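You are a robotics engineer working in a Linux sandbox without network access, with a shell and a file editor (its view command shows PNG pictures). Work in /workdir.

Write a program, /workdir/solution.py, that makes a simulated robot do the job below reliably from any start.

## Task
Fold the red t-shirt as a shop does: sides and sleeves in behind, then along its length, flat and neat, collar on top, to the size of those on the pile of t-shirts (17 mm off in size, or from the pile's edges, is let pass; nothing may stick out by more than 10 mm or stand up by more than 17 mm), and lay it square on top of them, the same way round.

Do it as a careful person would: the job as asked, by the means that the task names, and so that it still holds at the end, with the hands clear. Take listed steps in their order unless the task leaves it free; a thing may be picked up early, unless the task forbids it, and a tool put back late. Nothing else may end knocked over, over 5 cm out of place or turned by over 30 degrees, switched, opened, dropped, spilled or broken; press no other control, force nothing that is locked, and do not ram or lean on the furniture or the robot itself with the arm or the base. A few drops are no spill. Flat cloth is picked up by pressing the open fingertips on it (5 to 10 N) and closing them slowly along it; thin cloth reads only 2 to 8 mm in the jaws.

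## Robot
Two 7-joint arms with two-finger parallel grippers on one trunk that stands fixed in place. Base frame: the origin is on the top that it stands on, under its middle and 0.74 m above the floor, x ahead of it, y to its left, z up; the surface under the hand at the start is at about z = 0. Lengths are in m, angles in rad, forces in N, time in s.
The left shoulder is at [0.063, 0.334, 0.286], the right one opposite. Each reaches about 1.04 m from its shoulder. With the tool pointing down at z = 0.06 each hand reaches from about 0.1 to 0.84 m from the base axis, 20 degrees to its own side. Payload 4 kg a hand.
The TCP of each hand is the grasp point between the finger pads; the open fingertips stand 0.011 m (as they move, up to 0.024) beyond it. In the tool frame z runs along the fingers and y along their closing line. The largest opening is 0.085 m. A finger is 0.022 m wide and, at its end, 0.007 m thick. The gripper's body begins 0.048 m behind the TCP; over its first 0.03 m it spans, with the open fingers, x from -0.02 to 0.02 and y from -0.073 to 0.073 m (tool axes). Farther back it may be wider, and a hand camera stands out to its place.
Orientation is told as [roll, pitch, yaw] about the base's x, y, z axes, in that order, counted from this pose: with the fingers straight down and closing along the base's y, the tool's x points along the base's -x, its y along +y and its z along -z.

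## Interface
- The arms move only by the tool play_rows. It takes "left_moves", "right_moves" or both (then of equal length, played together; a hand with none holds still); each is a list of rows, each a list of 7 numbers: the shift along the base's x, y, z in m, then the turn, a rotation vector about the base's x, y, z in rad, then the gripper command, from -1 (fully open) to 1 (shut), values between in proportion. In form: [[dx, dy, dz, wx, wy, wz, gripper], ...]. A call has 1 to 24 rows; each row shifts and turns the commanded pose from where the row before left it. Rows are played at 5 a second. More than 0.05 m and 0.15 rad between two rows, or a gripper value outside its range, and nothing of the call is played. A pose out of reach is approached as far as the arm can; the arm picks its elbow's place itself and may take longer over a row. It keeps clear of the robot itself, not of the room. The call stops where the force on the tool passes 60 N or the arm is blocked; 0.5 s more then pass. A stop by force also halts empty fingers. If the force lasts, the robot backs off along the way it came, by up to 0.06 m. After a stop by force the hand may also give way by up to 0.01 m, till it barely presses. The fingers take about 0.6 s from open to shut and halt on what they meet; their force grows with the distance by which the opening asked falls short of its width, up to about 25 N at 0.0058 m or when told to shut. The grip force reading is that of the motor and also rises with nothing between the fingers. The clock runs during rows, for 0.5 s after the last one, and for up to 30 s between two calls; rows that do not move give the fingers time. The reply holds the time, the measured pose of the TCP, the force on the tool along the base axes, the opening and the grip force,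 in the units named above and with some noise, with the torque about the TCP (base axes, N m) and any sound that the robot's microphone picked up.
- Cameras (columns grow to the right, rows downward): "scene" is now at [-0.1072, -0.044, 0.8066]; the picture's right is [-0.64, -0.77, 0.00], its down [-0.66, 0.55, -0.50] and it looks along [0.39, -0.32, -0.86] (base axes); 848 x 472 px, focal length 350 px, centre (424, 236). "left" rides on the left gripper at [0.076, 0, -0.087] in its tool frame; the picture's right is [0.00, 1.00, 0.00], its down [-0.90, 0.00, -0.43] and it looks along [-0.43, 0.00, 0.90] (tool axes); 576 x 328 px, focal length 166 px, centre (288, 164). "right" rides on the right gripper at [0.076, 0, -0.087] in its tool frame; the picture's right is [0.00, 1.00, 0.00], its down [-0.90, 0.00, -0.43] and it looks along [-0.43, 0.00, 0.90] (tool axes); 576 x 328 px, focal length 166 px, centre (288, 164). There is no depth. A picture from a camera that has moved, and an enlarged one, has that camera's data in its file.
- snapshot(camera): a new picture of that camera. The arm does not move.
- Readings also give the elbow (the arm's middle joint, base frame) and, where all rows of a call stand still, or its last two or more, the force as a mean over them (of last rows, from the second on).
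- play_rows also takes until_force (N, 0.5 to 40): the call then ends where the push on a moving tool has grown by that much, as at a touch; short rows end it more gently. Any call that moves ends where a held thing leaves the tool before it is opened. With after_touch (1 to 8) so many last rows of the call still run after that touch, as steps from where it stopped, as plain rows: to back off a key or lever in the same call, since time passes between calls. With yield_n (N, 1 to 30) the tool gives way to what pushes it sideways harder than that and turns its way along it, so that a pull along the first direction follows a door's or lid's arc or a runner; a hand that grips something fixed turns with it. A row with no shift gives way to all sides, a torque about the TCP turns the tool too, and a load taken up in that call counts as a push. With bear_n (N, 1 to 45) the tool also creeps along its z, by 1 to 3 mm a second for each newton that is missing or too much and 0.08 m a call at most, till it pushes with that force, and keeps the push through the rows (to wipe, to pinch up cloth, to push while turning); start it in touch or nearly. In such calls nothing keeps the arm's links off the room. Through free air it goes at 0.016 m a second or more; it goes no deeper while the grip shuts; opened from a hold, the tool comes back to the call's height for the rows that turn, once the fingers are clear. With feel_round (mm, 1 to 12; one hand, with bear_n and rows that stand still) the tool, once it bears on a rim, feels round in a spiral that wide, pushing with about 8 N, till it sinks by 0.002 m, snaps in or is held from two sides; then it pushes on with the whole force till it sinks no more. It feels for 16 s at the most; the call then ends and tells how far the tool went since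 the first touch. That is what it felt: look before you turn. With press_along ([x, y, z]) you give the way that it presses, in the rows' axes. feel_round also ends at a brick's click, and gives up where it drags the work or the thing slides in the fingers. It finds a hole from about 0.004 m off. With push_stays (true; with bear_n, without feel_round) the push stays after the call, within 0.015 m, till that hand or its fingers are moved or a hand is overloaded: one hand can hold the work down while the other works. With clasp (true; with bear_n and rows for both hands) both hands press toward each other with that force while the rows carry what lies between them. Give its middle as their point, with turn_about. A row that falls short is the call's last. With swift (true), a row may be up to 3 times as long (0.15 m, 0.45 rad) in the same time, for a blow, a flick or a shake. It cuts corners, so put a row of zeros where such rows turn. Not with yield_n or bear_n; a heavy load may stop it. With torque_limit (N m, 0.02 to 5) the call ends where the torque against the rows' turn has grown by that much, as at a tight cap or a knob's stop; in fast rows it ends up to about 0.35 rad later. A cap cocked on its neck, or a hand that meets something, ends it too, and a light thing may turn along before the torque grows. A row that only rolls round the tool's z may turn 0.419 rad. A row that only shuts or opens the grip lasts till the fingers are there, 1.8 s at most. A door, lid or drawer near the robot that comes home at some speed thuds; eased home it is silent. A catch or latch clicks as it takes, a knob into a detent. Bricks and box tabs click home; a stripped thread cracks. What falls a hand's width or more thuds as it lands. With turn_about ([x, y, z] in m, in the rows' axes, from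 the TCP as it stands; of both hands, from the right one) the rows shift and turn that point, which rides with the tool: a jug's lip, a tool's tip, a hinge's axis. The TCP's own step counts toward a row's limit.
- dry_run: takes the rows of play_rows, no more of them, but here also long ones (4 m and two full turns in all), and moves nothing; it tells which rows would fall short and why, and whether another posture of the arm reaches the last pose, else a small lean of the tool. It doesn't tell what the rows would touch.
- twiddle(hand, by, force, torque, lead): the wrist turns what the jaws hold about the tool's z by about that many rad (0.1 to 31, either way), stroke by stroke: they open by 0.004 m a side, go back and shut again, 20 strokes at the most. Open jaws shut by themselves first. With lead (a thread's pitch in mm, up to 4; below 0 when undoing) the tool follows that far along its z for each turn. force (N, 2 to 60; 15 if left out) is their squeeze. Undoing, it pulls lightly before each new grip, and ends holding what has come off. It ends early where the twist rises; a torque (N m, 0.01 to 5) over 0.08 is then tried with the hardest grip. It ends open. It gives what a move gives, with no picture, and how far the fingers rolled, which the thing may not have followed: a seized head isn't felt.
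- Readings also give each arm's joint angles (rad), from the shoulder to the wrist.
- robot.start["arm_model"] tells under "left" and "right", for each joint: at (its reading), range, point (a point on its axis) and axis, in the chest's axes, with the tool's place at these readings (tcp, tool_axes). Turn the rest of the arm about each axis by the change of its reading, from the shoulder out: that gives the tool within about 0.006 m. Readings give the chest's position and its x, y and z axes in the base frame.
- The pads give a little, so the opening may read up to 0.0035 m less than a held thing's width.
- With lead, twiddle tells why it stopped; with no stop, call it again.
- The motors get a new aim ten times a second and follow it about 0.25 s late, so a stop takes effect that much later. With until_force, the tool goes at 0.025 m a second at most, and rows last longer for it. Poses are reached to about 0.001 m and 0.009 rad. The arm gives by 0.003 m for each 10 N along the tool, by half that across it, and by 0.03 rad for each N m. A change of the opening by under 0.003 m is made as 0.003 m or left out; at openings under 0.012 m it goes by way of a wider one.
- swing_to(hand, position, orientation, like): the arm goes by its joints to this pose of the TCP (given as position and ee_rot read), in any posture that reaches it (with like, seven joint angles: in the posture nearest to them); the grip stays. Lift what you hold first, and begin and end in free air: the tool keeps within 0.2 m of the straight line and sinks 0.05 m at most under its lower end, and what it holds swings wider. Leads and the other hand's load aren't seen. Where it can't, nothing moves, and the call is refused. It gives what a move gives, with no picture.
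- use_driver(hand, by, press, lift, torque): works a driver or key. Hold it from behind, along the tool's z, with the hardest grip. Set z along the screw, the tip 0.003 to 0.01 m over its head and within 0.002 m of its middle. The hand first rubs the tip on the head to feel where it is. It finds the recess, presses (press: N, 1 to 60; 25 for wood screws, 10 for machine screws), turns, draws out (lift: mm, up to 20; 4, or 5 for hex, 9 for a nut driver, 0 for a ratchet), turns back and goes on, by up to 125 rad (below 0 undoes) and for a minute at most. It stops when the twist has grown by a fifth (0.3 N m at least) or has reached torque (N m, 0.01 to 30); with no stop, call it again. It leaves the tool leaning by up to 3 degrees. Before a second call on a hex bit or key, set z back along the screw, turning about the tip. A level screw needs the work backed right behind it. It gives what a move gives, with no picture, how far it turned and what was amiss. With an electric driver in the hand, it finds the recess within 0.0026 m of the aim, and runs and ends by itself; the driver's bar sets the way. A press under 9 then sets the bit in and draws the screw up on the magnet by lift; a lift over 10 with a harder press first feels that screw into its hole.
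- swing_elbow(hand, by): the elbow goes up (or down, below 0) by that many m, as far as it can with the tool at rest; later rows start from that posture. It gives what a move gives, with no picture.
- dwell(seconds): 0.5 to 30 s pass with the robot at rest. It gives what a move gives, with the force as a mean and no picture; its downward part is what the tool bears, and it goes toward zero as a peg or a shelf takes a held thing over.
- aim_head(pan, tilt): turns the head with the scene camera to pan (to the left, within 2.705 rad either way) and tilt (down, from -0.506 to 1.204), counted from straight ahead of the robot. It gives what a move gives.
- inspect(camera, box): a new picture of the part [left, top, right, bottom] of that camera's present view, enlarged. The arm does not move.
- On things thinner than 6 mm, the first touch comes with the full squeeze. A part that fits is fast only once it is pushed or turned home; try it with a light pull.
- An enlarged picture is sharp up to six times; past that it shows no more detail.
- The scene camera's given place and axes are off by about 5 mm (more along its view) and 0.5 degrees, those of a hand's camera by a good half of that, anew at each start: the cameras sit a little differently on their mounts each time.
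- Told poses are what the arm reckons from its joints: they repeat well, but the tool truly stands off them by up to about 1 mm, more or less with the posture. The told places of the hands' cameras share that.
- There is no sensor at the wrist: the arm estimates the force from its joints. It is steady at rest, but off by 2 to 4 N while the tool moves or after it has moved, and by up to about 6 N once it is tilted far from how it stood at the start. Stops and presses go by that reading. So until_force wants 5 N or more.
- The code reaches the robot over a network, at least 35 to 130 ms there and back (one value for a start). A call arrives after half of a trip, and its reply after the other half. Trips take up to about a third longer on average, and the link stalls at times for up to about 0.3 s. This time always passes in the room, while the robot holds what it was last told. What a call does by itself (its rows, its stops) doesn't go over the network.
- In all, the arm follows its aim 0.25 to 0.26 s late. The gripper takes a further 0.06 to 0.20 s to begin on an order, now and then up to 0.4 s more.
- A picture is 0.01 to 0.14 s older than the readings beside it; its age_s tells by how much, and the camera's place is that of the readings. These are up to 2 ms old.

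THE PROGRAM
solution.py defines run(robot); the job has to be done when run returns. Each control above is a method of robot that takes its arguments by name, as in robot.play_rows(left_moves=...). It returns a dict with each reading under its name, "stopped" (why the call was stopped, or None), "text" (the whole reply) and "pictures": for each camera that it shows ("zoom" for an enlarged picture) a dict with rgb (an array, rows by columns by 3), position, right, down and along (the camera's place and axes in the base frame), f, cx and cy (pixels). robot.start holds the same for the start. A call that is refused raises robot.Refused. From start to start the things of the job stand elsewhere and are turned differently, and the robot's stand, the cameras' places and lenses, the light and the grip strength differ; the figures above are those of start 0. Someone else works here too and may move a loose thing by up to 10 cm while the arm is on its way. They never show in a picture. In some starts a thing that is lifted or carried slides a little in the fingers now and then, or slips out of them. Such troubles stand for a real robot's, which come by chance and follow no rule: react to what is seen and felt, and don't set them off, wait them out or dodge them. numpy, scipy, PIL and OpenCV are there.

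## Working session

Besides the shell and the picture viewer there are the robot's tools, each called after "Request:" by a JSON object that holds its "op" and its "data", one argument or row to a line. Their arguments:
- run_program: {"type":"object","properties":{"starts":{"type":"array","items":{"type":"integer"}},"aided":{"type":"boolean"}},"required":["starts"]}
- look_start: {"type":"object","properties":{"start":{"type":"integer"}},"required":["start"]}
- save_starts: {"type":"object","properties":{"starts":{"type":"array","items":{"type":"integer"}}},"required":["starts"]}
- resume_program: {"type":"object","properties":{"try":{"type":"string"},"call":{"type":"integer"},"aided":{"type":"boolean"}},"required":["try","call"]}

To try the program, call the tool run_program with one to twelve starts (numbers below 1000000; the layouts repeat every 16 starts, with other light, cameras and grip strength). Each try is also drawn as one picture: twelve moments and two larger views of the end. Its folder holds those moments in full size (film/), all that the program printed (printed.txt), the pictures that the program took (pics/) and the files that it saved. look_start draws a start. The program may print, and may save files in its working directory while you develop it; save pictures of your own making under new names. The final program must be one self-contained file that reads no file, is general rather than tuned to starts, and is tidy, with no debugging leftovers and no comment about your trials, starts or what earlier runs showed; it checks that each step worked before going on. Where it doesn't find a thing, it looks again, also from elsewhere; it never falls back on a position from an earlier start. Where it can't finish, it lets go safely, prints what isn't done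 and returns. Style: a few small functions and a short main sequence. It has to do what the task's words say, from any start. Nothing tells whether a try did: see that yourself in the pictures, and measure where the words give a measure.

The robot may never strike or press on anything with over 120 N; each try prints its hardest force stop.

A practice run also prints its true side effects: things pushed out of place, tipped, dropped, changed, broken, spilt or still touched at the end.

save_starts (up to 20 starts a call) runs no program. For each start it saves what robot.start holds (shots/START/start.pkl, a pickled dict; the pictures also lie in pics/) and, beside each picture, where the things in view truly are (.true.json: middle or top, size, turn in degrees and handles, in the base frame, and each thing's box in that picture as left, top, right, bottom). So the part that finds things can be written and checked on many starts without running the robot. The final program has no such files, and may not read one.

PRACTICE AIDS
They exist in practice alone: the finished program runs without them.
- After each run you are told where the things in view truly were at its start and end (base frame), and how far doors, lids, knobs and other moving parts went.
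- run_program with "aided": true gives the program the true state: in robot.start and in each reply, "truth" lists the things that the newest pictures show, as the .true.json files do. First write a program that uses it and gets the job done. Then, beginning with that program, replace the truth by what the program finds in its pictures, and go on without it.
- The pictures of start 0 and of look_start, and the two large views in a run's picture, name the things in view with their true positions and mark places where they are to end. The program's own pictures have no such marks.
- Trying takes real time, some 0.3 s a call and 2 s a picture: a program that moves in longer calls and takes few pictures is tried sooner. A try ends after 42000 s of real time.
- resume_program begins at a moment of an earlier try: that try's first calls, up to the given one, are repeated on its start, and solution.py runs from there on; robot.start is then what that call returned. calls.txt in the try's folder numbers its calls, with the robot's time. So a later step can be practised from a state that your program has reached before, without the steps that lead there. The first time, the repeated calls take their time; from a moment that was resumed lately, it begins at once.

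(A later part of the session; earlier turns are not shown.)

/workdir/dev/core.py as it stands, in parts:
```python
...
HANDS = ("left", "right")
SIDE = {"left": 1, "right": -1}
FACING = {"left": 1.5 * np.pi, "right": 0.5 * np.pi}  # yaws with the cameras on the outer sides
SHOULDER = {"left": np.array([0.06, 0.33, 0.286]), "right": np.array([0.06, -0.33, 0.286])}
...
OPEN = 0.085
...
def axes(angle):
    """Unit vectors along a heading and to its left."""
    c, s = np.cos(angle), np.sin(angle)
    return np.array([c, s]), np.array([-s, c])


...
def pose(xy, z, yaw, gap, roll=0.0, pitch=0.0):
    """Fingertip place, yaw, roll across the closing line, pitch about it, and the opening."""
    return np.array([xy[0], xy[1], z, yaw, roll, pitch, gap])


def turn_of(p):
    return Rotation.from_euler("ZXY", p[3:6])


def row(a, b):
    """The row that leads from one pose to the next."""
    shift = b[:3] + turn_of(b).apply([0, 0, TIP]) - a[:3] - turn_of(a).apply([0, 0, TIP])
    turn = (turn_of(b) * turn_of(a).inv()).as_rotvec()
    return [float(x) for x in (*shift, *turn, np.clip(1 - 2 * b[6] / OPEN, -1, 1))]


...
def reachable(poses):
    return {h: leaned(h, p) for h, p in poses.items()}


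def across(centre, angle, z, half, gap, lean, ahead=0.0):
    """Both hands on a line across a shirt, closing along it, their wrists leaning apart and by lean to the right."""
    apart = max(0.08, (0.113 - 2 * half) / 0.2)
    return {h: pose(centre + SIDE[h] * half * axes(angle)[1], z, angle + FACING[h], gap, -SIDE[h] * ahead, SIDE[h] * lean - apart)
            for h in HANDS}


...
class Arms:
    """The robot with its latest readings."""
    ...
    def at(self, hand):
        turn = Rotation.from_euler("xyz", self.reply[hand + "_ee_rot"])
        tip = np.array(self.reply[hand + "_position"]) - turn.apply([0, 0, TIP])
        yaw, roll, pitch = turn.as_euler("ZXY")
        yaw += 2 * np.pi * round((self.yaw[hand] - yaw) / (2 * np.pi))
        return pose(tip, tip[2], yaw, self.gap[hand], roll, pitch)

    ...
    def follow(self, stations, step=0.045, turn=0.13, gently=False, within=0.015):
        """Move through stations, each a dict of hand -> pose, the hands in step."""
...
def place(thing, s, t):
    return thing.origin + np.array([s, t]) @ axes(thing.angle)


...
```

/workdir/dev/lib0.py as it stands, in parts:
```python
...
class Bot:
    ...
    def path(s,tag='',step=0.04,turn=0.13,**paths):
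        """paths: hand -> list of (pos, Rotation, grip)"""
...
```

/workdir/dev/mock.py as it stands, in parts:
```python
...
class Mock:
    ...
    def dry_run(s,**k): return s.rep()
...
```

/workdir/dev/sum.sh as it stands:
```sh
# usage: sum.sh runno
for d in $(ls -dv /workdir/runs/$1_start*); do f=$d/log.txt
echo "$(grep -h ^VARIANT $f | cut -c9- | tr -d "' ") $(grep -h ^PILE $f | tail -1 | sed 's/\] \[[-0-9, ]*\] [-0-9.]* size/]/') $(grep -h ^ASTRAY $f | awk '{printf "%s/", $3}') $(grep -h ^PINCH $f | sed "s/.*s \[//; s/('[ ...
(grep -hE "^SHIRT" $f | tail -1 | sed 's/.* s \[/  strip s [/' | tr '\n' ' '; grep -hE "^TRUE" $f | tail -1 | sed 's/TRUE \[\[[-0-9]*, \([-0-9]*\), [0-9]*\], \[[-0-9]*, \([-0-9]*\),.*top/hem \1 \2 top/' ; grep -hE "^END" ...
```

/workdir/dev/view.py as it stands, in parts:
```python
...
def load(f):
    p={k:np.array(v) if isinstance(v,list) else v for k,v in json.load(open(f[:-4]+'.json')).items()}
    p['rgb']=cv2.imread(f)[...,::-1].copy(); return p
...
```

```bash
cd /workdir && grep -n "" runs/020_start232/log.txt | tail -50 | cut -c1-260; bash dev/sum.sh 020
```

```text
100:SHIRT [219, -81] 40.6 s [-157, 281] L [77, 75, 77, 79, 79, 79] R [-81, -83, -83, -85, -85, -89]
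101:TRUE [[281, -28, 2], [280, 13, 2], [-49, -61, 1], [-62, -7, 7]] neck [-148, 1] top 0.029
102:#40 [ 1195s t=85.8] play_rows fold_onto_pile  
103:     l [186, 50, 250] [-0.85, 0.01, 0.0] F [-0.4, -1.0, -0.8] gap 0.0852 0.0 q [2.4, 0.5, 1.8, 2.0, -0.5, 1.4, -2.7]
104:     r [343, -132, 250] [2.28, -0.0, 0.0] F [0.4, 0.6, -1.7] gap 0.0852 0.1 q [1.3, 0.1, 0.8, 1.9, -0.1, 1.2, -1.3]
105:#41 [ 1198s t=88.1] play_rows pinch<fold_onto_pile  
106:     l [234, -6, 100] [-0.86, -0.01, 0.34] F [0.9, -1.0, 0.4] gap 0.0701 0.1 q [1.7, 0.9, 1.2, 1.7, -0.8, 1.5, -2.6]
107:     r [299, -82, 101] [2.28, 0.0, -0.5] F [0.8, 0.8, -0.5] gap 0.0701 0.1 q [0.5, 0.5, 0.2, 2.1, -0.7, 0.9, -0.6]
108:#42 [ 1198s t=0.0] snapshot astray<astray left 
109:#43 [ 1199s t=0.0] snapshot astray<astray right 
110:ASTRAY redness 0
111:#44 [ 1211s t=89.8] play_rows pinch<fold_onto_pile  
112:     l [234, -5, 9] [-0.86, -0.0, 0.34] F [0.5, 0.0, -0.5] gap 0.0701 0.0 q [1.7, 1.1, 1.1, 1.7, -0.9, 1.4, -2.5]
113:     r [300, -82, 9] [2.28, 0.0, -0.5] F [1.2, 1.2, -1.6] gap 0.0701 0.1 q [0.4, 0.7, 0.1, 2.1, -0.9, 0.7, -0.4]
114:#45 [ 1666s t=98.7] play_rows pinch<fold_onto_pile  
115:     l [235, -7, 8] [-0.85, -0.01, 0.34] F [0.8, -1.1, 9.1] gap 0.0079 20.7 q [1.7, 1.1, 1.1, 1.7, -0.9, 1.4, -2.5]
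116:     r [300, -81, 8] [2.28, -0.0, -0.5] F [1.2, 0.6, 11.5] gap 0.0084 9.5 q [0.4, 0.7, 0.1, 2.1, -0.9, 0.7, -0.4]
117:PINCH onto_pile 8.9s [('l', 7.9, 21), ('r', 8.4, 10)]
118:#46 [ 1853s t=102.3] play_rows carry<fold_onto_pile  
119:     l [240, -11, 252] [-0.87, 0.0, 0.26] F [0.9, -2.0, -0.3] gap 0.0072 19.4 q [1.8, 0.7, 1.4, 1.5, -0.6, 1.7, -2.7]
120:     r [293, -75, 251] [2.27, 0.0, -0.58] F [1.4, -0.4, -2.5] gap 0.0079 8.5 q [0.5, 0.2, 0.2, 1.9, -0.6, 1.3, -0.9]
121:#47 [ 1996s t=105.6] play_rows carry<fold_onto_pile  
122:     l [81, 144, 255] [-0.69, -0.0, 0.26] F [0.7, -0.8, -0.3] gap 0.0072 19.1 q [2.6, 0.7, 2.1, 2.1, -0.4, 1.7, -2.7]
123:     r [142, 94, 256] [2.46, 0.0, -0.58] F [2.9, -1.4, -1.0] gap 0.0079 8.4 q [0.9, 0.3, -0.1, 1.8, -0.6, 1.1, -1.3]
124:#48 [ 2003s t=0.0] snapshot astray<astray left 
125:#49 [ 2011s t=0.0] snapshot astray<astray right 
126:ASTRAY blueness 0
127:#50 [ 2018s t=0.0] snapshot moved_pile<fold_onto_pile left 
128:#51 [ 2028s t=0.0] snapshot moved_pile<fold_onto_pile right 
129:NOTE refound [0. 0.] False
130:#52 [ 2174s t=109.3] play_rows carry<fold_onto_pile  
131:     l [130, 205, 160] [-0.68, 0.0, 0.27] F [-0.9, -1.8, -0.3] gap 0.0072 19.7 q [2.3, 0.4, 1.8, 2.4, -0.4, 1.2, -2.7]
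132:     r [202, 163, 145] [2.46, -0.0, -0.57] F [1.8, -0.9, -0.1] gap 0.0079 8.0 q [0.9, 0.6, -0.1, 1.7, -0.7, 0.9, -1.2]
133:     ! left hand out of reach, approached as far as the arm can: row 9 (row 9: the arm would meet the robot's body; short by 0.019 m and 0.0 rad)
134:Traceback (most recent call last):
135:  File "solution.py", line 629, in run
136:    arms,shirt,pile=_run(spy)
137:                    ~~~~^^^^^
138:  File "solution.py", line 526, in run
139:    pile = fold_onto_pile(arms, shirt, pile)
140:  File "solution.py", line 481, in fold_onto_pile
141:    carry(arms, [across(*station, 0, lean, ahead * P["roll"]) for station, ahead in zip(lay(pile)[1:], (0, 0, 0.3, 1, 1))], gently=True)
142:    ~~~~~^^^^^^^^^^^^^^^^^^^^^^^^^^^^^^^^^^^^^^^^^^^^^^^^^^^^^^^^^^^^^^^^^^^^^^^^^^^^^^^^^^^^^^^^^^^^^^^^^^^^^^^^^^^^^^^^^^^^^^^^^^^^^^^
143:  File "solution.py", line 407, in carry
144:    arms.follow([reachable(s) for s in stations], step=0.025, within=0.03, **options)
145:    ~~~~~~~~~~~^^^^^^^^^^^^^^^^^^^^^^^^^^^^^^^^^^^^^^^^^^^^^^^^^^^^^^^^^^^^^^^^^^^^^^
146:  File "solution.py", line 137, in follow
147:    raise Failed("a hand could not reach its place")
148:<run_path>.Failed: a hand could not reach its place
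149:
2240{inset:0.03,delta:0.02} PILE [[0,-1],1.0] [180,220,40] 0/0/0/0/ 3.6,4.3|3.6,4.3|7.6,8.4|
  strip s [-159,283] L [81,79,79,79,79,73] R [-79,-79,-81,-83,-83,-79] hem -8 17 top 0.025
  1 box [-113,111,-83,89] W 172 L [87,87,87,85,83,75] R [-77,-83,-83,-81,-83,-81] hem [-62,-14],[-81,-6] neck [-102,3] top 0.077 pile [0,1]
2251{inset:0.035,delta:0.01} PILE [[1,-1],0.6] [181,221,39] 0/0/0/0/ 4.8,4.8|4.8,4.5|8.1,9.2|
  strip s [-159,285] L [79,79,77,79,79,79] R [-85,-83,-83,-83,-83,-83] hem -11 10 top 0.028
  1 box [-113,113,-87,85] W 172 L [85,83,85,85,83,81] R [-85,-87,-85,-81,-83,-83] hem [-75,-5],[-89,20] neck [-102,3] top 0.074 pile [-1,1]
2262{inset:0.035,delta:0.02} PILE [[3,1],1.0] [180,222,39] 0/0/0/0/ 6.0,5.5|5.5,5.3|8.0,8.5|
  strip s [-163,281] L [89,87,87,89,89,87] R [-77,-75,-77,-81,-79,-77] hem -9 19 top 0.026
  1 box [-113,115,-85,97] W 182 L [95,97,95,91,87,85] R [-75,-77,-79,-79,-83,-83] hem [-82,2],[-84,20] neck [-100,2] top 0.073 pile [-3,-1]
2273{inset:0.03,delta:0.03} PILE [[2,-1],0.4] [181,222,34] 0/0/0/0/ 4.0,5.2|4.8,4.8|8.8,8.0|
  strip s [-157,279] L [83,83,83,85,85,83] R [-79,-81,-81,-83,-83,-81] hem -21 28 top 0.026
  1 box [-115,121,-87,89] W 176 L [85,87,83,85,87,87] R [-83,-83,-83,-85,-83,-87] hem [-57,3],[-56,22] neck [-101,2] top 0.08 pile [-2,1]
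2284{inset:0.03,delta:0.02} PILE [[0,-1],0.2] [181,220,36] 0/0/0/0/ 4.7,4.3|6.5,3.6|7.6,8.6|
  strip s [-157,281] L [81,81,83,83,85,87] R [-81,-79,-79,-79,-81,-81] hem -14 18 top 0.025
  1 box [-115,113,-85,87] W 172 L [85,85,85,85,85,83] R [-81,-83,-85,-85,-83,-79] hem [-72,-4],[-79,6] neck [-101,3] top 0.074 pile [0,1]
2295{inset:0.035,delta:0.01,wind:1} PILE [[1,-1],0.4] [178,218,34] 0/0/16/0/ 3.7,4.7|5.6,4.7|8.7,8.4|
  strip s [-159,279] L [79,79,81,85,85,87] R [-81,-79,-75,-75,-75,-77] hem -10 17 top 0.027
  1 box [-115,107,-93,85] W 178 L [85,85,85,79,81,79] R [-83,-93,-89,-83,-81,-79] hem [-70,-30],[-100,25] neck [-104,-1] top 0.074 pile [-1,1]
2317{inset:0.035,delta:0.02} PILE [[1,0],0.8] [182,220,38] 0/0/0/0/ 3.5,4.0|5.3,5.3|7.3,7.5|
  strip s [-159,281] L [87,87,89,89,89,87] R [-85,-83,-83,-83,-81,-79] hem -6 22 top 0.027
  1 box [-115,113,-99,89] W 188 L [85,85,83,85,85,89] R [-95,-99,-95,-91,-89,-85] hem [-77,-15],[-92,18] neck [-103,-4] top 0.073 pile [-1,0]
  2 box [-115,113,-97,87] W 184 L [85,85,83,85,85,87] R [-93,-97,-93,-91,-89,-85] hem [-78,-14],[-92,18] neck [-103,-4] top 0.073 pile [-1,0]
  3 box [-115,113,-99,87] W 186 L [85,85,83,83,85,87] R [-95,-97,-95,-91,-89,-87] hem [-79,-16],[-92,19] neck [-104,-4] top 0.072 pile [-1,0]
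2328{inset:0.03,delta:0.02} PILE [[1,-1],0.8] [180,218,36] 0/0/0/0/ 3.6,5.6|3.6,5.3|7.9,8.4|
  strip s [-157,281] L [77,75,77,79,79,79] R [-81,-83,-83,-85,-85,-89] hem -28 13 top 0.029
      1      ! left hand out of reach,approached as far as the arm can: row 9 (row 9: the arm would meet the robot's body; short by 0.019 m and 0.0 rad)
      1     raise Failed("a hand could not reach its place")
      1 <run_path>.Failed: a hand could not reach its place
23410{inset:0.03,delta:0.03} PILE [[2,-1],1.1] [181,222,37] 0/0/0/0/ 4.8,3.6|6.0,4.3|8.4,7.6|
  strip s [-161,281] L [79,81,83,87,87,87] R [-83,-85,-81,-83,-83,-81] hem -17 14 top 0.027
  1 box [-113,117,-93,85] W 178 L [81,83,83,83,85,83] R [-87,-93,-91,-87,-85,-87] hem [-81,-39],[-67,-4] neck [-96,4] top 0.078 pile [-2,1]
23511{inset:0.035,delta:0.02,wind:1} PILE [[1,1],0.3] [180,220,37] 0/0/112/0/ 3.6,4.0|3.6,3.6|8.3,7.6|
  strip s [-161,281] L [77,77,81,85,87,89] R [-87,-83,-81,-81,-83,-81] hem -28 16 top 0.025
  1 box [-115,117,-85,85] W 170 L [83,83,83,83,83,83] R [-81,-85,-83,-83,-83,-83] hem [-90,-21],[-72,9] neck [-105,1] top 0.073 pile [-1,-1]
      1      ! right hand out of reach,approached as far as the arm can: row 1 (row 1: the arm would meet the other arm; short by 0.037 m and 0.017 rad)
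      1      ! right hand out of reach,approached as far as the arm can: row 7 (row 7: joint 1 at its end (1 is at the shoulder); short by 0.016 m and 0.017 rad)
      1 MEASURE none redness
23814{inset:0.035,delta:0.01} PILE [[1,1],0.3] [180,218,37] 0/0/0/0/ 3.6,4.0|6.0,4.0|8.4,8.4|
  strip s [-157,281] L [87,85,85,85,87,87] R [-79,-79,-81,-81,-81,-83] hem -20 19 top 0.03
  1 box [-113,111,-91,89] W 180 L [87,89,89,87,87,83] R [-91,-91,-91,-89,-87,-85] hem [-76,-25],[-86,21] neck [-102,-2] top 0.075 pile [-1,-1]
23915{inset:0.03,delta:0.03} PILE [[0,0],1.2] [183,222,34] 0/0/0/0/ 4.4,3.9|3.9,3.7|7.6,8.5|
  strip s [-157,283] L [85,83,79,79,81,79] R [-83,-83,-83,-87,-87,-87] hem -23 12 top 0.026
  1 box [-111,123,-97,93] W 190 L [89,91,91,89,89,87] R [-79,-93,-95,-95,-85,-83] hem [-49,-39],[-55,-1] neck [-100,6] top 0.078 pile [0,0]
```

```bash
cd /workdir && ls runs/019_start216; grep -n "" runs/019_start216/log.txt | grep -A12 "carry<fold_onto" | cut -c1-240 | head -60; cat dev/mock.py
```

```text
calls.txt
end1.png
end2.png
film
film.png
log.txt
pics
printed.txt
shirt1.png
shirt2.png
shirt3.png
shirt4.png
side.png
solution.py
stereo2.pkl
129:#60 [ 1714s t=89.7] play_rows carry<fold_onto_pile  
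130:     l [248, -6, 253] [-0.87, 0.0, 0.41] F [2.4, 0.9, -1.7] gap 0.008 19.1 q [-1.6, -0.7, -2.1, 1.3, -0.5, 1.8, -2.8]
131:     r [309, -78, 254] [2.27, 0.0, -0.56] F [0.4, -0.1, 0.7] gap 0.0084 17.0 q [0.4, 0.3, 0.2, 1.8, -0.6, 1.4, -0.9]
132:#61 [ 1821s t=92.9] play_rows carry<fold_onto_pile  
133:     l [71, 145, 257] [-0.69, -0.0, 0.4] F [-0.3, 0.5, -0.3] gap 0.008 18.2 q [-0.8, -0.6, -1.3, 2.0, -0.4, 1.7, -2.8]
134:     r [143, 86, 259] [2.46, 0.01, -0.56] F [1.4, 0.7, 1.9] gap 0.0084 16.9 q [0.9, 0.3, -0.1, 1.8, -0.6, 1.1, -1.3]
135:#62 [ 1825s t=0.0] snapshot in_place<fold_onto_pile right 
136:#63 [ 1831s t=0.0] snapshot in_place<fold_onto_pile left 
137:#64 [ 1837s t=0.0] snapshot in_place<fold_onto_pile scene 
138:INPLACE blueness [3, 2, None]
139:#65 [ 1843s t=0.0] snapshot in_place<in_place right 
140:#66 [ 2023s t=97.6] play_rows carry<fold_onto_pile  
141:     l [181, 298, 61] [-0.68, 0.0, 0.41] F [0.1, 1.0, -0.1] gap 0.008 18.1 q [-1.9, -0.8, -1.9, 2.4, -0.6, 0.9, -1.9]
142:     r [273, 223, 61] [2.46, -0.0, -0.56] F [0.9, -0.2, 4.0] gap 0.0084 17.1 q [0.9, 0.9, -0.1, 1.4, -0.6, 0.9, -1.2]
143:#67 [ 2097s t=99.7] play_rows let_go<fold_onto_pile  
144:     l [188, 306, 120] [-0.68, 0.0, 0.4] F [-0.8, 1.2, -2.4] gap 0.0248 0.1 q [-1.7, -0.6, -1.6, 2.4, -0.4, 1.1, -2.1]
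145:     r [279, 231, 121] [2.46, -0.0, -0.56] F [2.3, 0.8, 0.7] gap 0.0252 0.1 q [0.9, 0.8, -0.0, 1.3, -0.6, 1.1, -1.3]
146:#68 [ 2101s t=102.8] play_rows look_at_packet<look_at_packet  
147:     l [238, 155, 270] [-0.68, -0.0, 0.01] F [1.2, 1.4, -1.2] gap 0.0852 0.1 q [-1.0, -0.6, -1.1, 2.0, -0.5, 1.5, -2.4]
148:     r [451, -18, 269] [2.45, 0.0, -0.0] F [-0.6, -0.6, -0.2] gap 0.0852 0.2 q [0.8, 0.5, 0.2, 1.3, -0.1, 1.4, -1.3]
149:#69 [ 2102s t=0.0] snapshot look_at_packet<look_at_packet left 
150:END 1 box [-121, 107, -107, 99] W 206 L [95, 95, 95, 95, 97, 97] R [-105, -107, -103, -97, -89, -85]
151:END   corners [[-110, 93], [-98, -101], [87, 90], [94, -81]] own [[-84, -62], [-67, 16], [-32, -12], [-51, 32]] neck [-112, 5] top 0.08 pile [-1, 0]
152:#70 [ 2102s t=0.0] inspect zoom_at<look_at_packet left 
"""Kinematic smoke test: pictures are the start's scene picture warped through the table plane."""
import pickle,sys,os,numpy as np,cv2,runpy
from scipy.spatial.transform import Rotation as R
class Refused(Exception): pass
class Mock:
    Refused=Refused
    def __init__(s,k):
        s.start=pickle.load(open(f'/workdir/shots/{k}/start.pkl','rb')); s.t=0
        s.p={h:np.array(s.start[h+'_position']) for h in('left','right')}; s.R={h:R.identity() for h in s.p}; s.g={h:0.085 for h in s.p}
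    def rep(s,pics={}):
        r=dict(s.start); r['pictures']=pics; r['clock']=s.t; r['text']=''
        for h in s.p: r[h+'_position']=s.p[h].tolist(); r[h+'_ee_rot']=s.R[h].as_euler('xyz').tolist(); r[h+'_finger_gap']=max(s.g[h],0.007); r[h+'_finger_force']=7.
        return r
    def play_rows(s,left_moves=None,right_moves=None,**k):
        for h,rows in(('left',left_moves),('right',right_moves)):
            if rows is None: continue
            assert 1<=len(rows)<=24
            for r in rows:
                assert np.linalg.norm(r[:3])<=0.05 and (np.linalg.norm(r[3:6])<=0.15 or (np.linalg.norm(r[:3])<1e-6 and np.linalg.norm(r[3:6])<0.419)) and abs(r[6])<=1,r
                s.p[h]=s.p[h]+r[:3]; s.R[h]=R.from_rotvec(r[3:6])*s.R[h]; s.g[h]=(1-r[6])/2*0.085
        s.t+=0.5+0.2*len(left_moves or right_moves); return s.rep()
    def swing_to(s,hand,position,orientation,like=None):
        s.p[hand]=np.array(position); s.R[hand]=R.from_euler('xyz',orientation); return s.rep()
    def swing_elbow(s,**k): return s.rep()
    def dwell(s,**k): return s.rep()
    def aim_head(s,**k): return s.rep()
    def dry_run(s,**k): return s.rep()
    def cam(s,c):
        sc=s.start['pictures']['scene']
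        if c=='scene': return sc
        M=s.R[c].as_matrix()@np.diag([-1,1,-1.])
        p=dict(position=s.p[c]+M@[.076,0,-.087],right=M@[0,1,0],down=M@[-.9028,0,-.4301],along=M@[-.4301,0,.9028],f=166.,cx=288.,cy=164.)
        u,v=np.meshgrid(np.arange(576)+.5,np.arange(328)+.5)
        d=p['along']+((u-288)/166)[...,None]*p['right']+((v-164)/166)[...,None]*p['down']
        X=p['position']+d*((0.005-p['position'][2])/np.minimum(d[...,2],-1e-3))[...,None]-sc['position']; z=np.maximum(X@sc['along'],1e-3)
        p['rgb']=cv2.remap(sc['rgb'],(sc['cx']-.5+sc['f']*(X@sc['right'])/z).astype('f4'),(sc['cy']-.5+sc['f']*(X@sc['down'])/z).astype('f4'),1)
        return p
    def snapshot(s,camera): return dict(pictures={camera:s.cam(camera)},stopped=None,text='')
    def inspect(s,camera,box): return dict(pictures={'zoom':s.cam(camera)},stopped=None,text='')
for k in map(int,sys.argv[1:]):
    d=f'/tmp/mock_start{k}'; os.makedirs(d,exist_ok=True); os.chdir(d)
    if os.path.exists('log.txt'): os.remove('log.txt')
    m=Mock(k%16); runpy.run_path('/workdir/solution.py')['run'](m); print(k,'done t=%.0f'%m.t)
```

```bash
cd /workdir && grep -rh -A3 "dry_run" runs/*/log.txt runs/*/printed.txt 2>/dev/null | cut -c1-420 | head -30; grep -n "dry_run" dev/*.py | head; ls runs | wc -l
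```

```text
dev/hooks.py:20:            if name not in('snapshot','inspect','dry_run'):
dev/hooks_014.py:19:            if name not in('snapshot','inspect','dry_run'):
dev/hooks_016.py:20:            if name not in('snapshot','inspect','dry_run'):
dev/mock.py:27:    def dry_run(s,**k): return s.rep()
130
```

```bash
cd /workdir && cat > /tmp/room.py <<'E'
import sys; sys.path.insert(0,'/workdir/dev')
from core import *
def room(p):
    c=p[:3]+turn_of(p).apply([-0.076,0,0.111])-SHOULDER['left']; return np.round(c*1000),round(1000*np.linalg.norm([*c[:2],max(0,c[2])]))
for name,a,b in (('216',pose((.071,.145),.257,-.68,0,0,.4),pose((.181,.298),.061,-.68,0,0,.41)),('232',pose((.081,.144),.255,-.68,0,0,.26),pose((.130,.205),.160,-.68,0,0,.27))):
    print(name)
    for s in np.linspace(0,1.0 if name=='216' else 1.6,9): print(round(s,2),room(a+s*(b-a)))
E
python /tmp/room.py; grep -h "^PILE" runs/019_start216/log.txt runs/020_start232/log.txt; ls runs/020_start232 runs/020_start232/film
```

```text
216
0.0 (array([ -10., -168.,  103.]), 197)
0.12 (array([   4., -149.,   78.]), 169)
0.25 (array([  18., -130.,   54.]), 142)
0.38 (array([  32., -111.,   29.]), 119)
0.5 (array([ 46., -92.,   5.]), 103)
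0.62 (array([ 60., -73., -20.]), 94)
0.75 (array([ 73., -54., -44.]), 91)
0.88 (array([ 87., -35., -68.]), 94)
1.0 (array([101., -16., -93.]), 102)
232
0.0 (array([ -14., -158.,   96.]), 185)
0.2 (array([  -4., -146.,   77.]), 165)
0.4 (array([   6., -134.,   58.]), 146)
0.6 (array([  16., -122.,   39.]), 129)
0.8 (array([  26., -110.,   20.]), 114)
1.0 (array([ 36., -98.,   1.]), 104)
1.2 (array([ 46., -86., -18.]), 97)
1.4 (array([ 56., -73., -37.]), 92)
1.6 (array([ 66., -61., -55.]), 90)
PILE [[1, -1], 0.7] [180, 203] 140.7 size [180, 220, 38]
PILE [[1, -1], 1.2] [180, 203] 141.2 size [180, 218, 38]
PILE [[2, -1], 1.3] [180, 204] 141.3 size [180, 220, 38]
PILE [[1, 0], 0.8] [180, 203] 140.8 size [179, 218, 38]
PILE [[1, -2], 0.9] [181, 203] 140.9 size [180, 218, 36]
PILE [[1, -1], 0.7] [180, 203] 140.7 size [180, 218, 36]
PILE [[1, -1], 0.8] [181, 203] 140.8 size [180, 218, 36]
runs/020_start232:
calls.txt
film
film.png
log.txt
pics
printed.txt
shirt1.png
shirt2.png
shirt3.png
shirt4.png
solution.py

runs/020_start232/film:
00_0s.png
01_0s.png
02_6s.png
03_22s.png
04_29s.png
05_44s.png
06_50s.png
07_67s.png
08_74s.png
09_86s.png
10_99s.png
11_109s.png
```

```bash
cd /workdir && cp dev/core.py dev/core_020.py && cat dev/core.py > solution.py && cat >> solution.py <<'E'

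def run(robot):
    arms=Arms(robot); out=open('log.txt','w')
    pile=SimpleNamespace(origin=np.array([.181,.203]),angle=np.radians(50.8),z=.038,length=.22,width=.18)
    centre,angle=np.array([.267,-.044]),np.radians(40.6)
    arms.follow([reachable({h:pose(centre+SIDE[h]*.12*axes(angle)[1],.25,angle+FACING[h],OPEN) for h in HANDS})],within=1)
    gap=.07
    first=True
    for half,slack in ((.046,.0385),(.046,.041),(.051,.041),(.059,.0465)):
        hang,top=pile.length-gap/2+.005,pile.z+.002; end=pile.length/2-.55*gap+.004; start=end-hang+.005
        st=[(centre,angle,z,w) for z,w in ((.1,half),(.008,half),(.13,slack),(top+hang+.03,slack))]+[(place(pile,s,0),pile.angle,top+z,w) for s,z,w in (
            (start, hang + 0.03, slack), (start, hang, slack), (start + 0.035, hang - 0.025, slack),
            (end - 0.1, 0.115, slack), (end - 0.025, 0.04, half), (end, 0.02, half))]
        for lean in np.arange(0.2,.66,.04):
            track=[{h:arms.at(h) for h in HANDS}]+[reachable(across(*s,0,lean)) for s in st]
            r=robot.dry_run(**{h+'_moves':[row(a[h],b[h]) for a,b in zip(track,track[1:])] for h in HANDS})
            if first: print({k:v for k,v in r.items()},file=out); first=False
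            print(half,slack,round(lean,2),[round(track[-3][h][5],2) for h in HANDS],r['text'].replace('\n',' | ')[:500],file=out,flush=True)
E
```

```text
(no output)
```

Request:
{"op": "run_program", "data": {
  "starts": [8],
  "aided": true
}}

```text
start 8: the program ran to its end; ended at 25 s after 50 calls; force stops 0; side effects: none; picture: runs/021_start8/film.png
truly, at the start (base frame, m): red t-shirt middle [0.355, -0.166, 0.002], its own corners (two of the hem, then the upper outer ends) [[0.64, -0.148, 0.002], [0.429, 0.11, 0.002], [0.107, -0.043, 0.003], [0.426, -0.433, 0.003]], the middle of its top edge [0.198, -0.294, 0.002], 100% lying open; white wash basket middle [0.495, -0.679, 0.033], turned 135.0 degrees; folded blue t-shirt middle [0.179, 0.203, 0.031], turned 140.0 degrees; folded green t-shirt middle [0.176, 0.189, 0.01], turned 138.0 degrees
truly, at the end (base frame, m): red t-shirt middle [0.355, -0.166, 0.002], its own corners (two of the hem, then the upper outer ends) [[0.64, -0.148, 0.002], [0.429, 0.11, 0.002], [0.107, -0.043, 0.003], [0.426, -0.433, 0.003]], the middle of its top edge [0.198, -0.294, 0.002], 100% lying open; folded blue t-shirt middle [0.179, 0.203, 0.031], turned 140.0 degrees; folded green t-shirt middle [0.176, 0.189, 0.01], turned 138.0 degrees
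```

```bash
cd /workdir && cut -c1-420 runs/021_start8/log.txt
```

```text
{'stopped': None, 'text': "left hand would fall short: row 7, 8, 9, 10 (row 7: the arm would meet the robot's body; short by 0.011 m and 0.0 rad; another posture of the arm reaches the last pose)", 'left hand would fall short': "row 7, 8, 9, 10 (row 7: the arm would meet the robot's body; short by 0.011 m and 0.0 rad; another posture of the arm reaches the last pose)", 'truth': [{'name': 'red t-shirt', 'centre': [0.3
0.046 0.0385 0.2 [np.float64(0.04), np.float64(-0.38)] left hand would fall short: row 7, 8, 9, 10 (row 7: the arm would meet the robot's body; short by 0.011 m and 0.0 rad; another posture of the arm reaches the last pose)
0.046 0.0385 0.24 [np.float64(0.06), np.float64(-0.42)] left hand would fall short: row 7, 8, 9, 10 (row 7: the arm would meet the robot's body; short by 0.008 m and 0.0 rad; another posture of the arm reaches the last pose)
0.046 0.0385 0.28 [np.float64(0.1), np.float64(-0.46)] left hand would fall short: row 8, 9, 10 (row 8: the arm would meet the robot's body; short by 0.071 m and 0.0 rad; another posture of the arm reaches the last pose)
0.046 0.0385 0.32 [np.float64(0.14), np.float64(-0.5)] left hand would fall short: row 8, 9, 10 (row 8: the arm would meet the robot's body; short by 0.059 m and 0.0 rad; another posture of the arm reaches the last pose)
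0.046 0.0385 0.36 [np.float64(0.18), np.float64(-0.54)] left hand would fall short: row 8, 9, 10 (row 8: the arm would meet the robot's body; short by 0.059 m and 0.0 rad; another posture of the arm reaches the last pose)
0.046 0.0385 0.4 [np.float64(0.22), np.float64(-0.58)] left hand would fall short: row 8, 9, 10 (row 8: the arm would meet the robot's body; short by 0.034 m and 0.0 rad; another posture of the arm reaches the last pose)
0.046 0.0385 0.44 [np.float64(0.26), np.float64(-0.62)] left hand would fall short: row 8 (row 8: the arm would meet the robot's body; short by 0.01 m and 0.0 rad; another posture of the arm reaches the last pose)
0.046 0.0385 0.48 [np.float64(0.3), np.float64(-0.66)] every row is in reach
0.046 0.0385 0.52 [np.float64(0.34), np.float64(-0.7)] every row is in reach
0.046 0.0385 0.56 [np.float64(0.38), np.float64(-0.74)] every row is in reach
0.046 0.0385 0.6 [np.float64(0.42), np.float64(-0.78)] every row is in reach
0.046 0.0385 0.64 [np.float64(0.46), np.float64(-0.8)] every row is in reach
0.046 0.041 0.2 [np.float64(0.04), np.float64(-0.36)] left hand would fall short: row 7, 8, 9, 10 (row 7: the arm would meet the robot's body; short by 0.011 m and 0.0 rad; another posture of the arm reaches the last pose)
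0.046 0.041 0.24 [np.float64(0.08), np.float64(-0.4)] left hand would fall short: row 7, 8, 9, 10 (row 7: the arm would meet the robot's body; short by 0.008 m and 0.0 rad; another posture of the arm reaches the last pose)
0.046 0.041 0.28 [np.float64(0.12), np.float64(-0.44)] left hand would fall short: row 8, 9, 10 (row 8: the arm would meet the robot's body; short by 0.071 m and 0.0 rad; another posture of the arm reaches the last pose)
0.046 0.041 0.32 [np.float64(0.16), np.float64(-0.48)] left hand would fall short: row 8, 9, 10 (row 8: the arm would meet the robot's body; short by 0.059 m and 0.0 rad; another posture of the arm reaches the last pose)
0.046 0.041 0.36 [np.float64(0.2), np.float64(-0.52)] left hand would fall short: row 8, 9, 10 (row 8: the arm would meet the robot's body; short by 0.057 m and 0.0 rad; another posture of the arm reaches the last pose)
0.046 0.041 0.4 [np.float64(0.24), np.float64(-0.56)] left hand would fall short: row 8, 9, 10 (row 8: the arm would meet the robot's body; short by 0.046 m and 0.0 rad; another posture of the arm reaches the last pose)
0.046 0.041 0.44 [np.float64(0.28), np.float64(-0.6)] left hand would fall short: row 8 (row 8: the arm would meet the robot's body; short by 0.009 m and 0.0 rad; another posture of the arm reaches the last pose)
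0.046 0.041 0.48 [np.float64(0.32), np.float64(-0.64)] every row is in reach
0.046 0.041 0.52 [np.float64(0.36), np.float64(-0.68)] every row is in reach
0.046 0.041 0.56 [np.float64(0.4), np.float64(-0.72)] every row is in reach
0.046 0.041 0.6 [np.float64(0.44), np.float64(-0.76)] every row is in reach
0.046 0.041 0.64 [np.float64(0.48), np.float64(-0.8)] every row is in reach
0.051 0.041 0.2 [np.float64(0.04), np.float64(-0.36)] left hand would fall short: row 7, 8, 9, 10 (row 7: the arm would meet the robot's body; short by 0.011 m and 0.0 rad; another posture of the arm reaches the last pose)
0.051 0.041 0.24 [np.float64(0.08), np.float64(-0.4)] left hand would fall short: row 7, 8, 9, 10 (row 7: the arm would meet the robot's body; short by 0.008 m and 0.0 rad; another posture of the arm reaches the last pose)
0.051 0.041 0.28 [np.float64(0.12), np.float64(-0.44)] left hand would fall short: row 8, 9, 10 (row 8: the arm would meet the robot's body; short by 0.071 m and 0.0 rad; another posture of the arm reaches the last pose)
0.051 0.041 0.32 [np.float64(0.16), np.float64(-0.48)] left hand would fall short: row 8, 9, 10 (row 8: the arm would meet the robot's body; short by 0.059 m and 0.0 rad; another posture of the arm reaches the last pose)
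0.051 0.041 0.36 [np.float64(0.2), np.float64(-0.52)] left hand would fall short: row 8, 9, 10 (row 8: the arm would meet the robot's body; short by 0.057 m and 0.0 rad; another posture of the arm reaches the last pose)
0.051 0.041 0.4 [np.float64(0.24), np.float64(-0.56)] left hand would fall short: row 8, 9, 10 (row 8: the arm would meet the robot's body; short by 0.046 m and 0.0 rad; another posture of the arm reaches the last pose)
0.051 0.041 0.44 [np.float64(0.28), np.float64(-0.6)] left hand would fall short: row 8 (row 8: the arm would meet the robot's body; short by 0.01 m and 0.0 rad; another posture of the arm reaches the last pose)
0.051 0.041 0.48 [np.float64(0.32), np.float64(-0.64)] every row is in reach
0.051 0.041 0.52 [np.float64(0.36), np.float64(-0.68)] every row is in reach
0.051 0.041 0.56 [np.float64(0.4), np.float64(-0.72)] every row is in reach
0.051 0.041 0.6 [np.float64(0.44), np.float64(-0.76)] every row is in reach
0.051 0.041 0.64 [np.float64(0.48), np.float64(-0.8)] every row is in reach
0.059 0.0465 0.2 [np.float64(0.1), np.float64(-0.3)] left hand would fall short: row 7, 8, 9, 10 (row 7: the arm would meet the robot's body; short by 0.008 m and 0.0 rad; another posture of the arm reaches the last pose)
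0.059 0.0465 0.24 [np.float64(0.14), np.float64(-0.34)] left hand would fall short: row 8, 9, 10 (row 8: the arm would meet the robot's body; short by 0.071 m and 0.0 rad; another posture of the arm reaches the last pose)
0.059 0.0465 0.28 [np.float64(0.18), np.float64(-0.38)] left hand would fall short: row 8, 9, 10 (row 8: the arm would meet the robot's body; short by 0.068 m and 0.0 rad; another posture of the arm reaches the last pose)
0.059 0.0465 0.32 [np.float64(0.22), np.float64(-0.42)] left hand would fall short: row 8, 9, 10 (row 8: the arm would meet the robot's body; short by 0.059 m and 0.0 rad; another posture of the arm reaches the last pose)
0.059 0.0465 0.36 [np.float64(0.26), np.float64(-0.46)] left hand would fall short: row 8, 9, 10 (row 8: the arm would meet the robot's body; short by 0.047 m and 0.0 rad; another posture of the arm reaches the last pose)
0.059 0.0465 0.4 [np.float64(0.3), np.float64(-0.5)] left hand would fall short: row 8, 9, 10 (row 8: the arm would meet the robot's body; short by 0.031 m and 0.0 rad; another posture of the arm reaches the last pose)
0.059 0.0465 0.44 [np.float64(0.34), np.float64(-0.54)] every row is in reach
0.059 0.0465 0.48 [np.float64(0.38), np.float64(-0.58)] every row is in reach
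0.059 0.0465 0.52 [np.float64(0.42), np.float64(-0.62)] every row is in reach
0.059 0.0465 0.56 [np.float64(0.46), np.float64(-0.66)] every row is in reach
0.059 0.0465 0.6 [np.float64(0.5), np.float64(-0.7)] every row is in reach
0.059 0.0465 0.64 [np.float64(0.54), np.float64(-0.74)] every row is in reach
```

```bash
cd /workdir && for d in runs/019_start* runs/020_start*; do k=${d##*start}; echo -n "$k/$((k%16)): "; grep -A2 -E "play_rows (pinch<fold_onto|carry<fold_onto)" $d/log.txt | grep -E "^     [lr] " | sed 's/ F .*//; s/^ *//' | awk 'NR==1||NR==2{printf "%s  ",$0} {a=b; b=$0} END{print " => " a "  " b}' | sed 's/, /,/g'; done; python - <<'E'
import json,glob
f=glob.glob('/workdir/shots/8/pics/*scene*.true.json')[0]
for t in json.load(open(f)) if isinstance(json.load(open(f)),list) else json.load(open(f)).values(): print(str(t)[:700])
E
```

```text
208/0: l [378,-100,100] [-1.63,-0.01,-0.08]  r [371,-209,100] [1.51,0.0,-0.08]   => l [552,175,61] [-2.03,-0.01,-0.07]  r [504,79,59] [1.12,-0.0,-0.06]
209/1: l [341,-85,99] [-1.53,-0.0,-0.08]  r [346,-203,100] [1.6,0.0,-0.08]   => l [496,205,62] [-1.69,0.0,-0.08]  r [483,89,62] [1.46,0.0,-0.08]
210/2: l [353,-160,101] [-1.47,-0.0,-0.08]  r [367,-285,100] [1.67,-0.0,-0.08]   => l [370,272,68] [-1.05,0.0,-0.08]  r [432,162,68] [2.09,0.0,-0.08]
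211/3: l [388,-107,100] [-1.63,-0.0,-0.08]  r [380,-228,100] [1.51,-0.0,-0.08]   => l [552,238,57] [-1.39,-0.0,-0.08]  r [573,119,57] [1.74,0.0,-0.08]
213/5:  =>   
214/6: l [335,-93,99] [-1.49,-0.0,-0.09]  r [344,-208,100] [1.66,-0.0,-0.08]   => l [403,288,64] [-1.03,-0.49,-0.07]  r [462,194,62] [2.12,0.21,-0.06]
216/8: l [242,4,100] [-0.87,0.0,0.4]  r [318,-86,100] [2.27,-0.01,-0.56]   => l [181,298,61] [-0.68,0.0,0.41]  r [273,223,61] [2.46,-0.0,-0.56]
219/11: l [422,-126,101] [-1.74,-0.0,-0.08]  r [402,-243,100] [1.41,0.0,-0.08]   => l [382,96,266] [-1.61,-0.01,-0.08]  r [378,-1,267] [1.52,-0.0,-0.08]
220/12: l [352,-91,100] [-1.49,-0.0,-0.08]  r [361,-204,101] [1.65,-0.01,-0.08]   => l [353,282,61] [-1.1,0.0,-0.08]  r [404,179,60] [2.03,-0.0,-0.08]
221/13: l [356,-105,99] [-1.47,-0.0,-0.08]  r [366,-212,100] [1.66,-0.0,-0.08]   => l [422,244,55] [-1.54,0.0,-0.07]  r [425,141,52] [1.61,0.0,-0.05]
222/14:  =>   
223/15:  =>   
224/0: l [369,-90,100] [-1.61,-0.0,-0.08]  r [366,-191,101] [1.53,-0.0,-0.08]   => l [551,174,62] [-2.03,-0.0,-0.08]  r [506,84,63] [1.12,0.0,-0.08]
225/1: l [336,-96,100] [-1.51,-0.0,-0.1]  r [342,-187,100] [1.63,-0.0,-0.09]   => l [496,192,61] [-1.69,-0.0,-0.1]  r [485,100,61] [1.45,0.0,-0.1]
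226/2: l [336,-88,101] [-1.46,-0.0,-0.08]  r [348,-185,100] [1.68,-0.0,-0.08]   => l [378,260,60] [-1.04,0.0,-0.09]  r [428,176,61] [2.1,-0.0,-0.08]
227/3: l [379,-106,101] [-1.62,0.0,-0.08]  r [373,-211,101] [1.52,0.0,-0.07]   => l [555,229,57] [-1.41,0.0,-0.08]  r [572,127,56] [1.74,0.0,-0.09]
228/4: l [387,-129,100] [-1.73,-0.0,-0.08]  r [371,-230,100] [1.42,0.0,-0.08]   => l [488,218,58] [-1.3,0.0,-0.09]  r [513,120,58] [1.83,-0.0,-0.08]
229/5: l [441,-89,98] [-1.73,0.0,-0.12]  r [427,-177,100] [1.41,0.0,-0.11]   => l [548,205,56] [-1.23,0.0,-0.12]  r [577,121,57] [1.91,0.0,-0.12]
231/7: l [326,-92,100] [-1.45,0.0,-0.08]  r [339,-193,100] [1.69,0.0,-0.08]   => l [459,228,60] [-1.53,0.0,-0.08]  r [464,126,60] [1.62,0.0,-0.08]
232/8: l [234,-6,100] [-0.86,-0.01,0.34]  r [299,-82,101] [2.28,0.0,-0.5]   => l [130,205,160] [-0.68,0.0,0.27]  r [202,163,145] [2.46,-0.0,-0.57]
234/10: l [370,-88,100] [-1.55,0.01,-0.08]  r [372,-193,100] [1.59,-0.0,-0.08]   => l [452,176,60] [-1.73,0.0,-0.08]  r [436,71,59] [1.42,-0.01,-0.08]
235/11: l [412,-128,99] [-1.75,-0.0,-0.09]  r [396,-221,99] [1.39,0.0,-0.09]   => l [562,184,60] [-1.56,0.0,-0.1]  r [562,90,59] [1.57,-0.0,-0.1]
238/14: l [390,-117,99] [-1.63,-0.0,-0.08]  r [384,-213,99] [1.51,0.0,-0.08]   => l [406,202,60] [-2.0,-0.0,-0.08]  r [366,114,60] [1.14,0.0,-0.08]
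239/15: l [400,-84,100] [-1.69,-0.0,-0.08]  r [389,-188,99] [1.46,0.0,-0.08]   => l [419,210,57] [-1.8,-0.0,-0.08]  r [395,110,57] [1.34,0.0,-0.09]
0.0
[{'name': 'red t-shirt', 'centre': [0.355, -0.166, 0.002], 'corners': [[0.429, 0.11, 0.002], [0.107, -0.043, 0.003], [0.426, -0.433, 0.003], [0.64, -0.148, 0.002]], 'top_z': 0.011, 'own_corners': [[0.64, -0.148, 0.002], [0.429, 0.11, 0.002], [0.107, -0.043, 0.003], [0.426, -0.433, 0.003]], 'lies_open': 1.0, 'neck': [0.198, -0.294, 0.002], 'box': [307, 188, 469, 337]}, {'name': 'white wash basket', 'centre': [0.495, -0.679, 0.033], 'size': [0.225, 0.295, 0.065], 'yaw': 135.0, 'tilt': 0, 'foot_top_z': [0.0, 0.065], 'box': [463, 128, 555, 189]}, {'name': 'folded blue t-shirt', 'centre': [0.179, 0.203, 0.031], 'size': [0.189, 0.229, 0.021], 'yaw': 140.0, 'tilt': 0, 'foot_top_z': [0.021, 0.042], 
```

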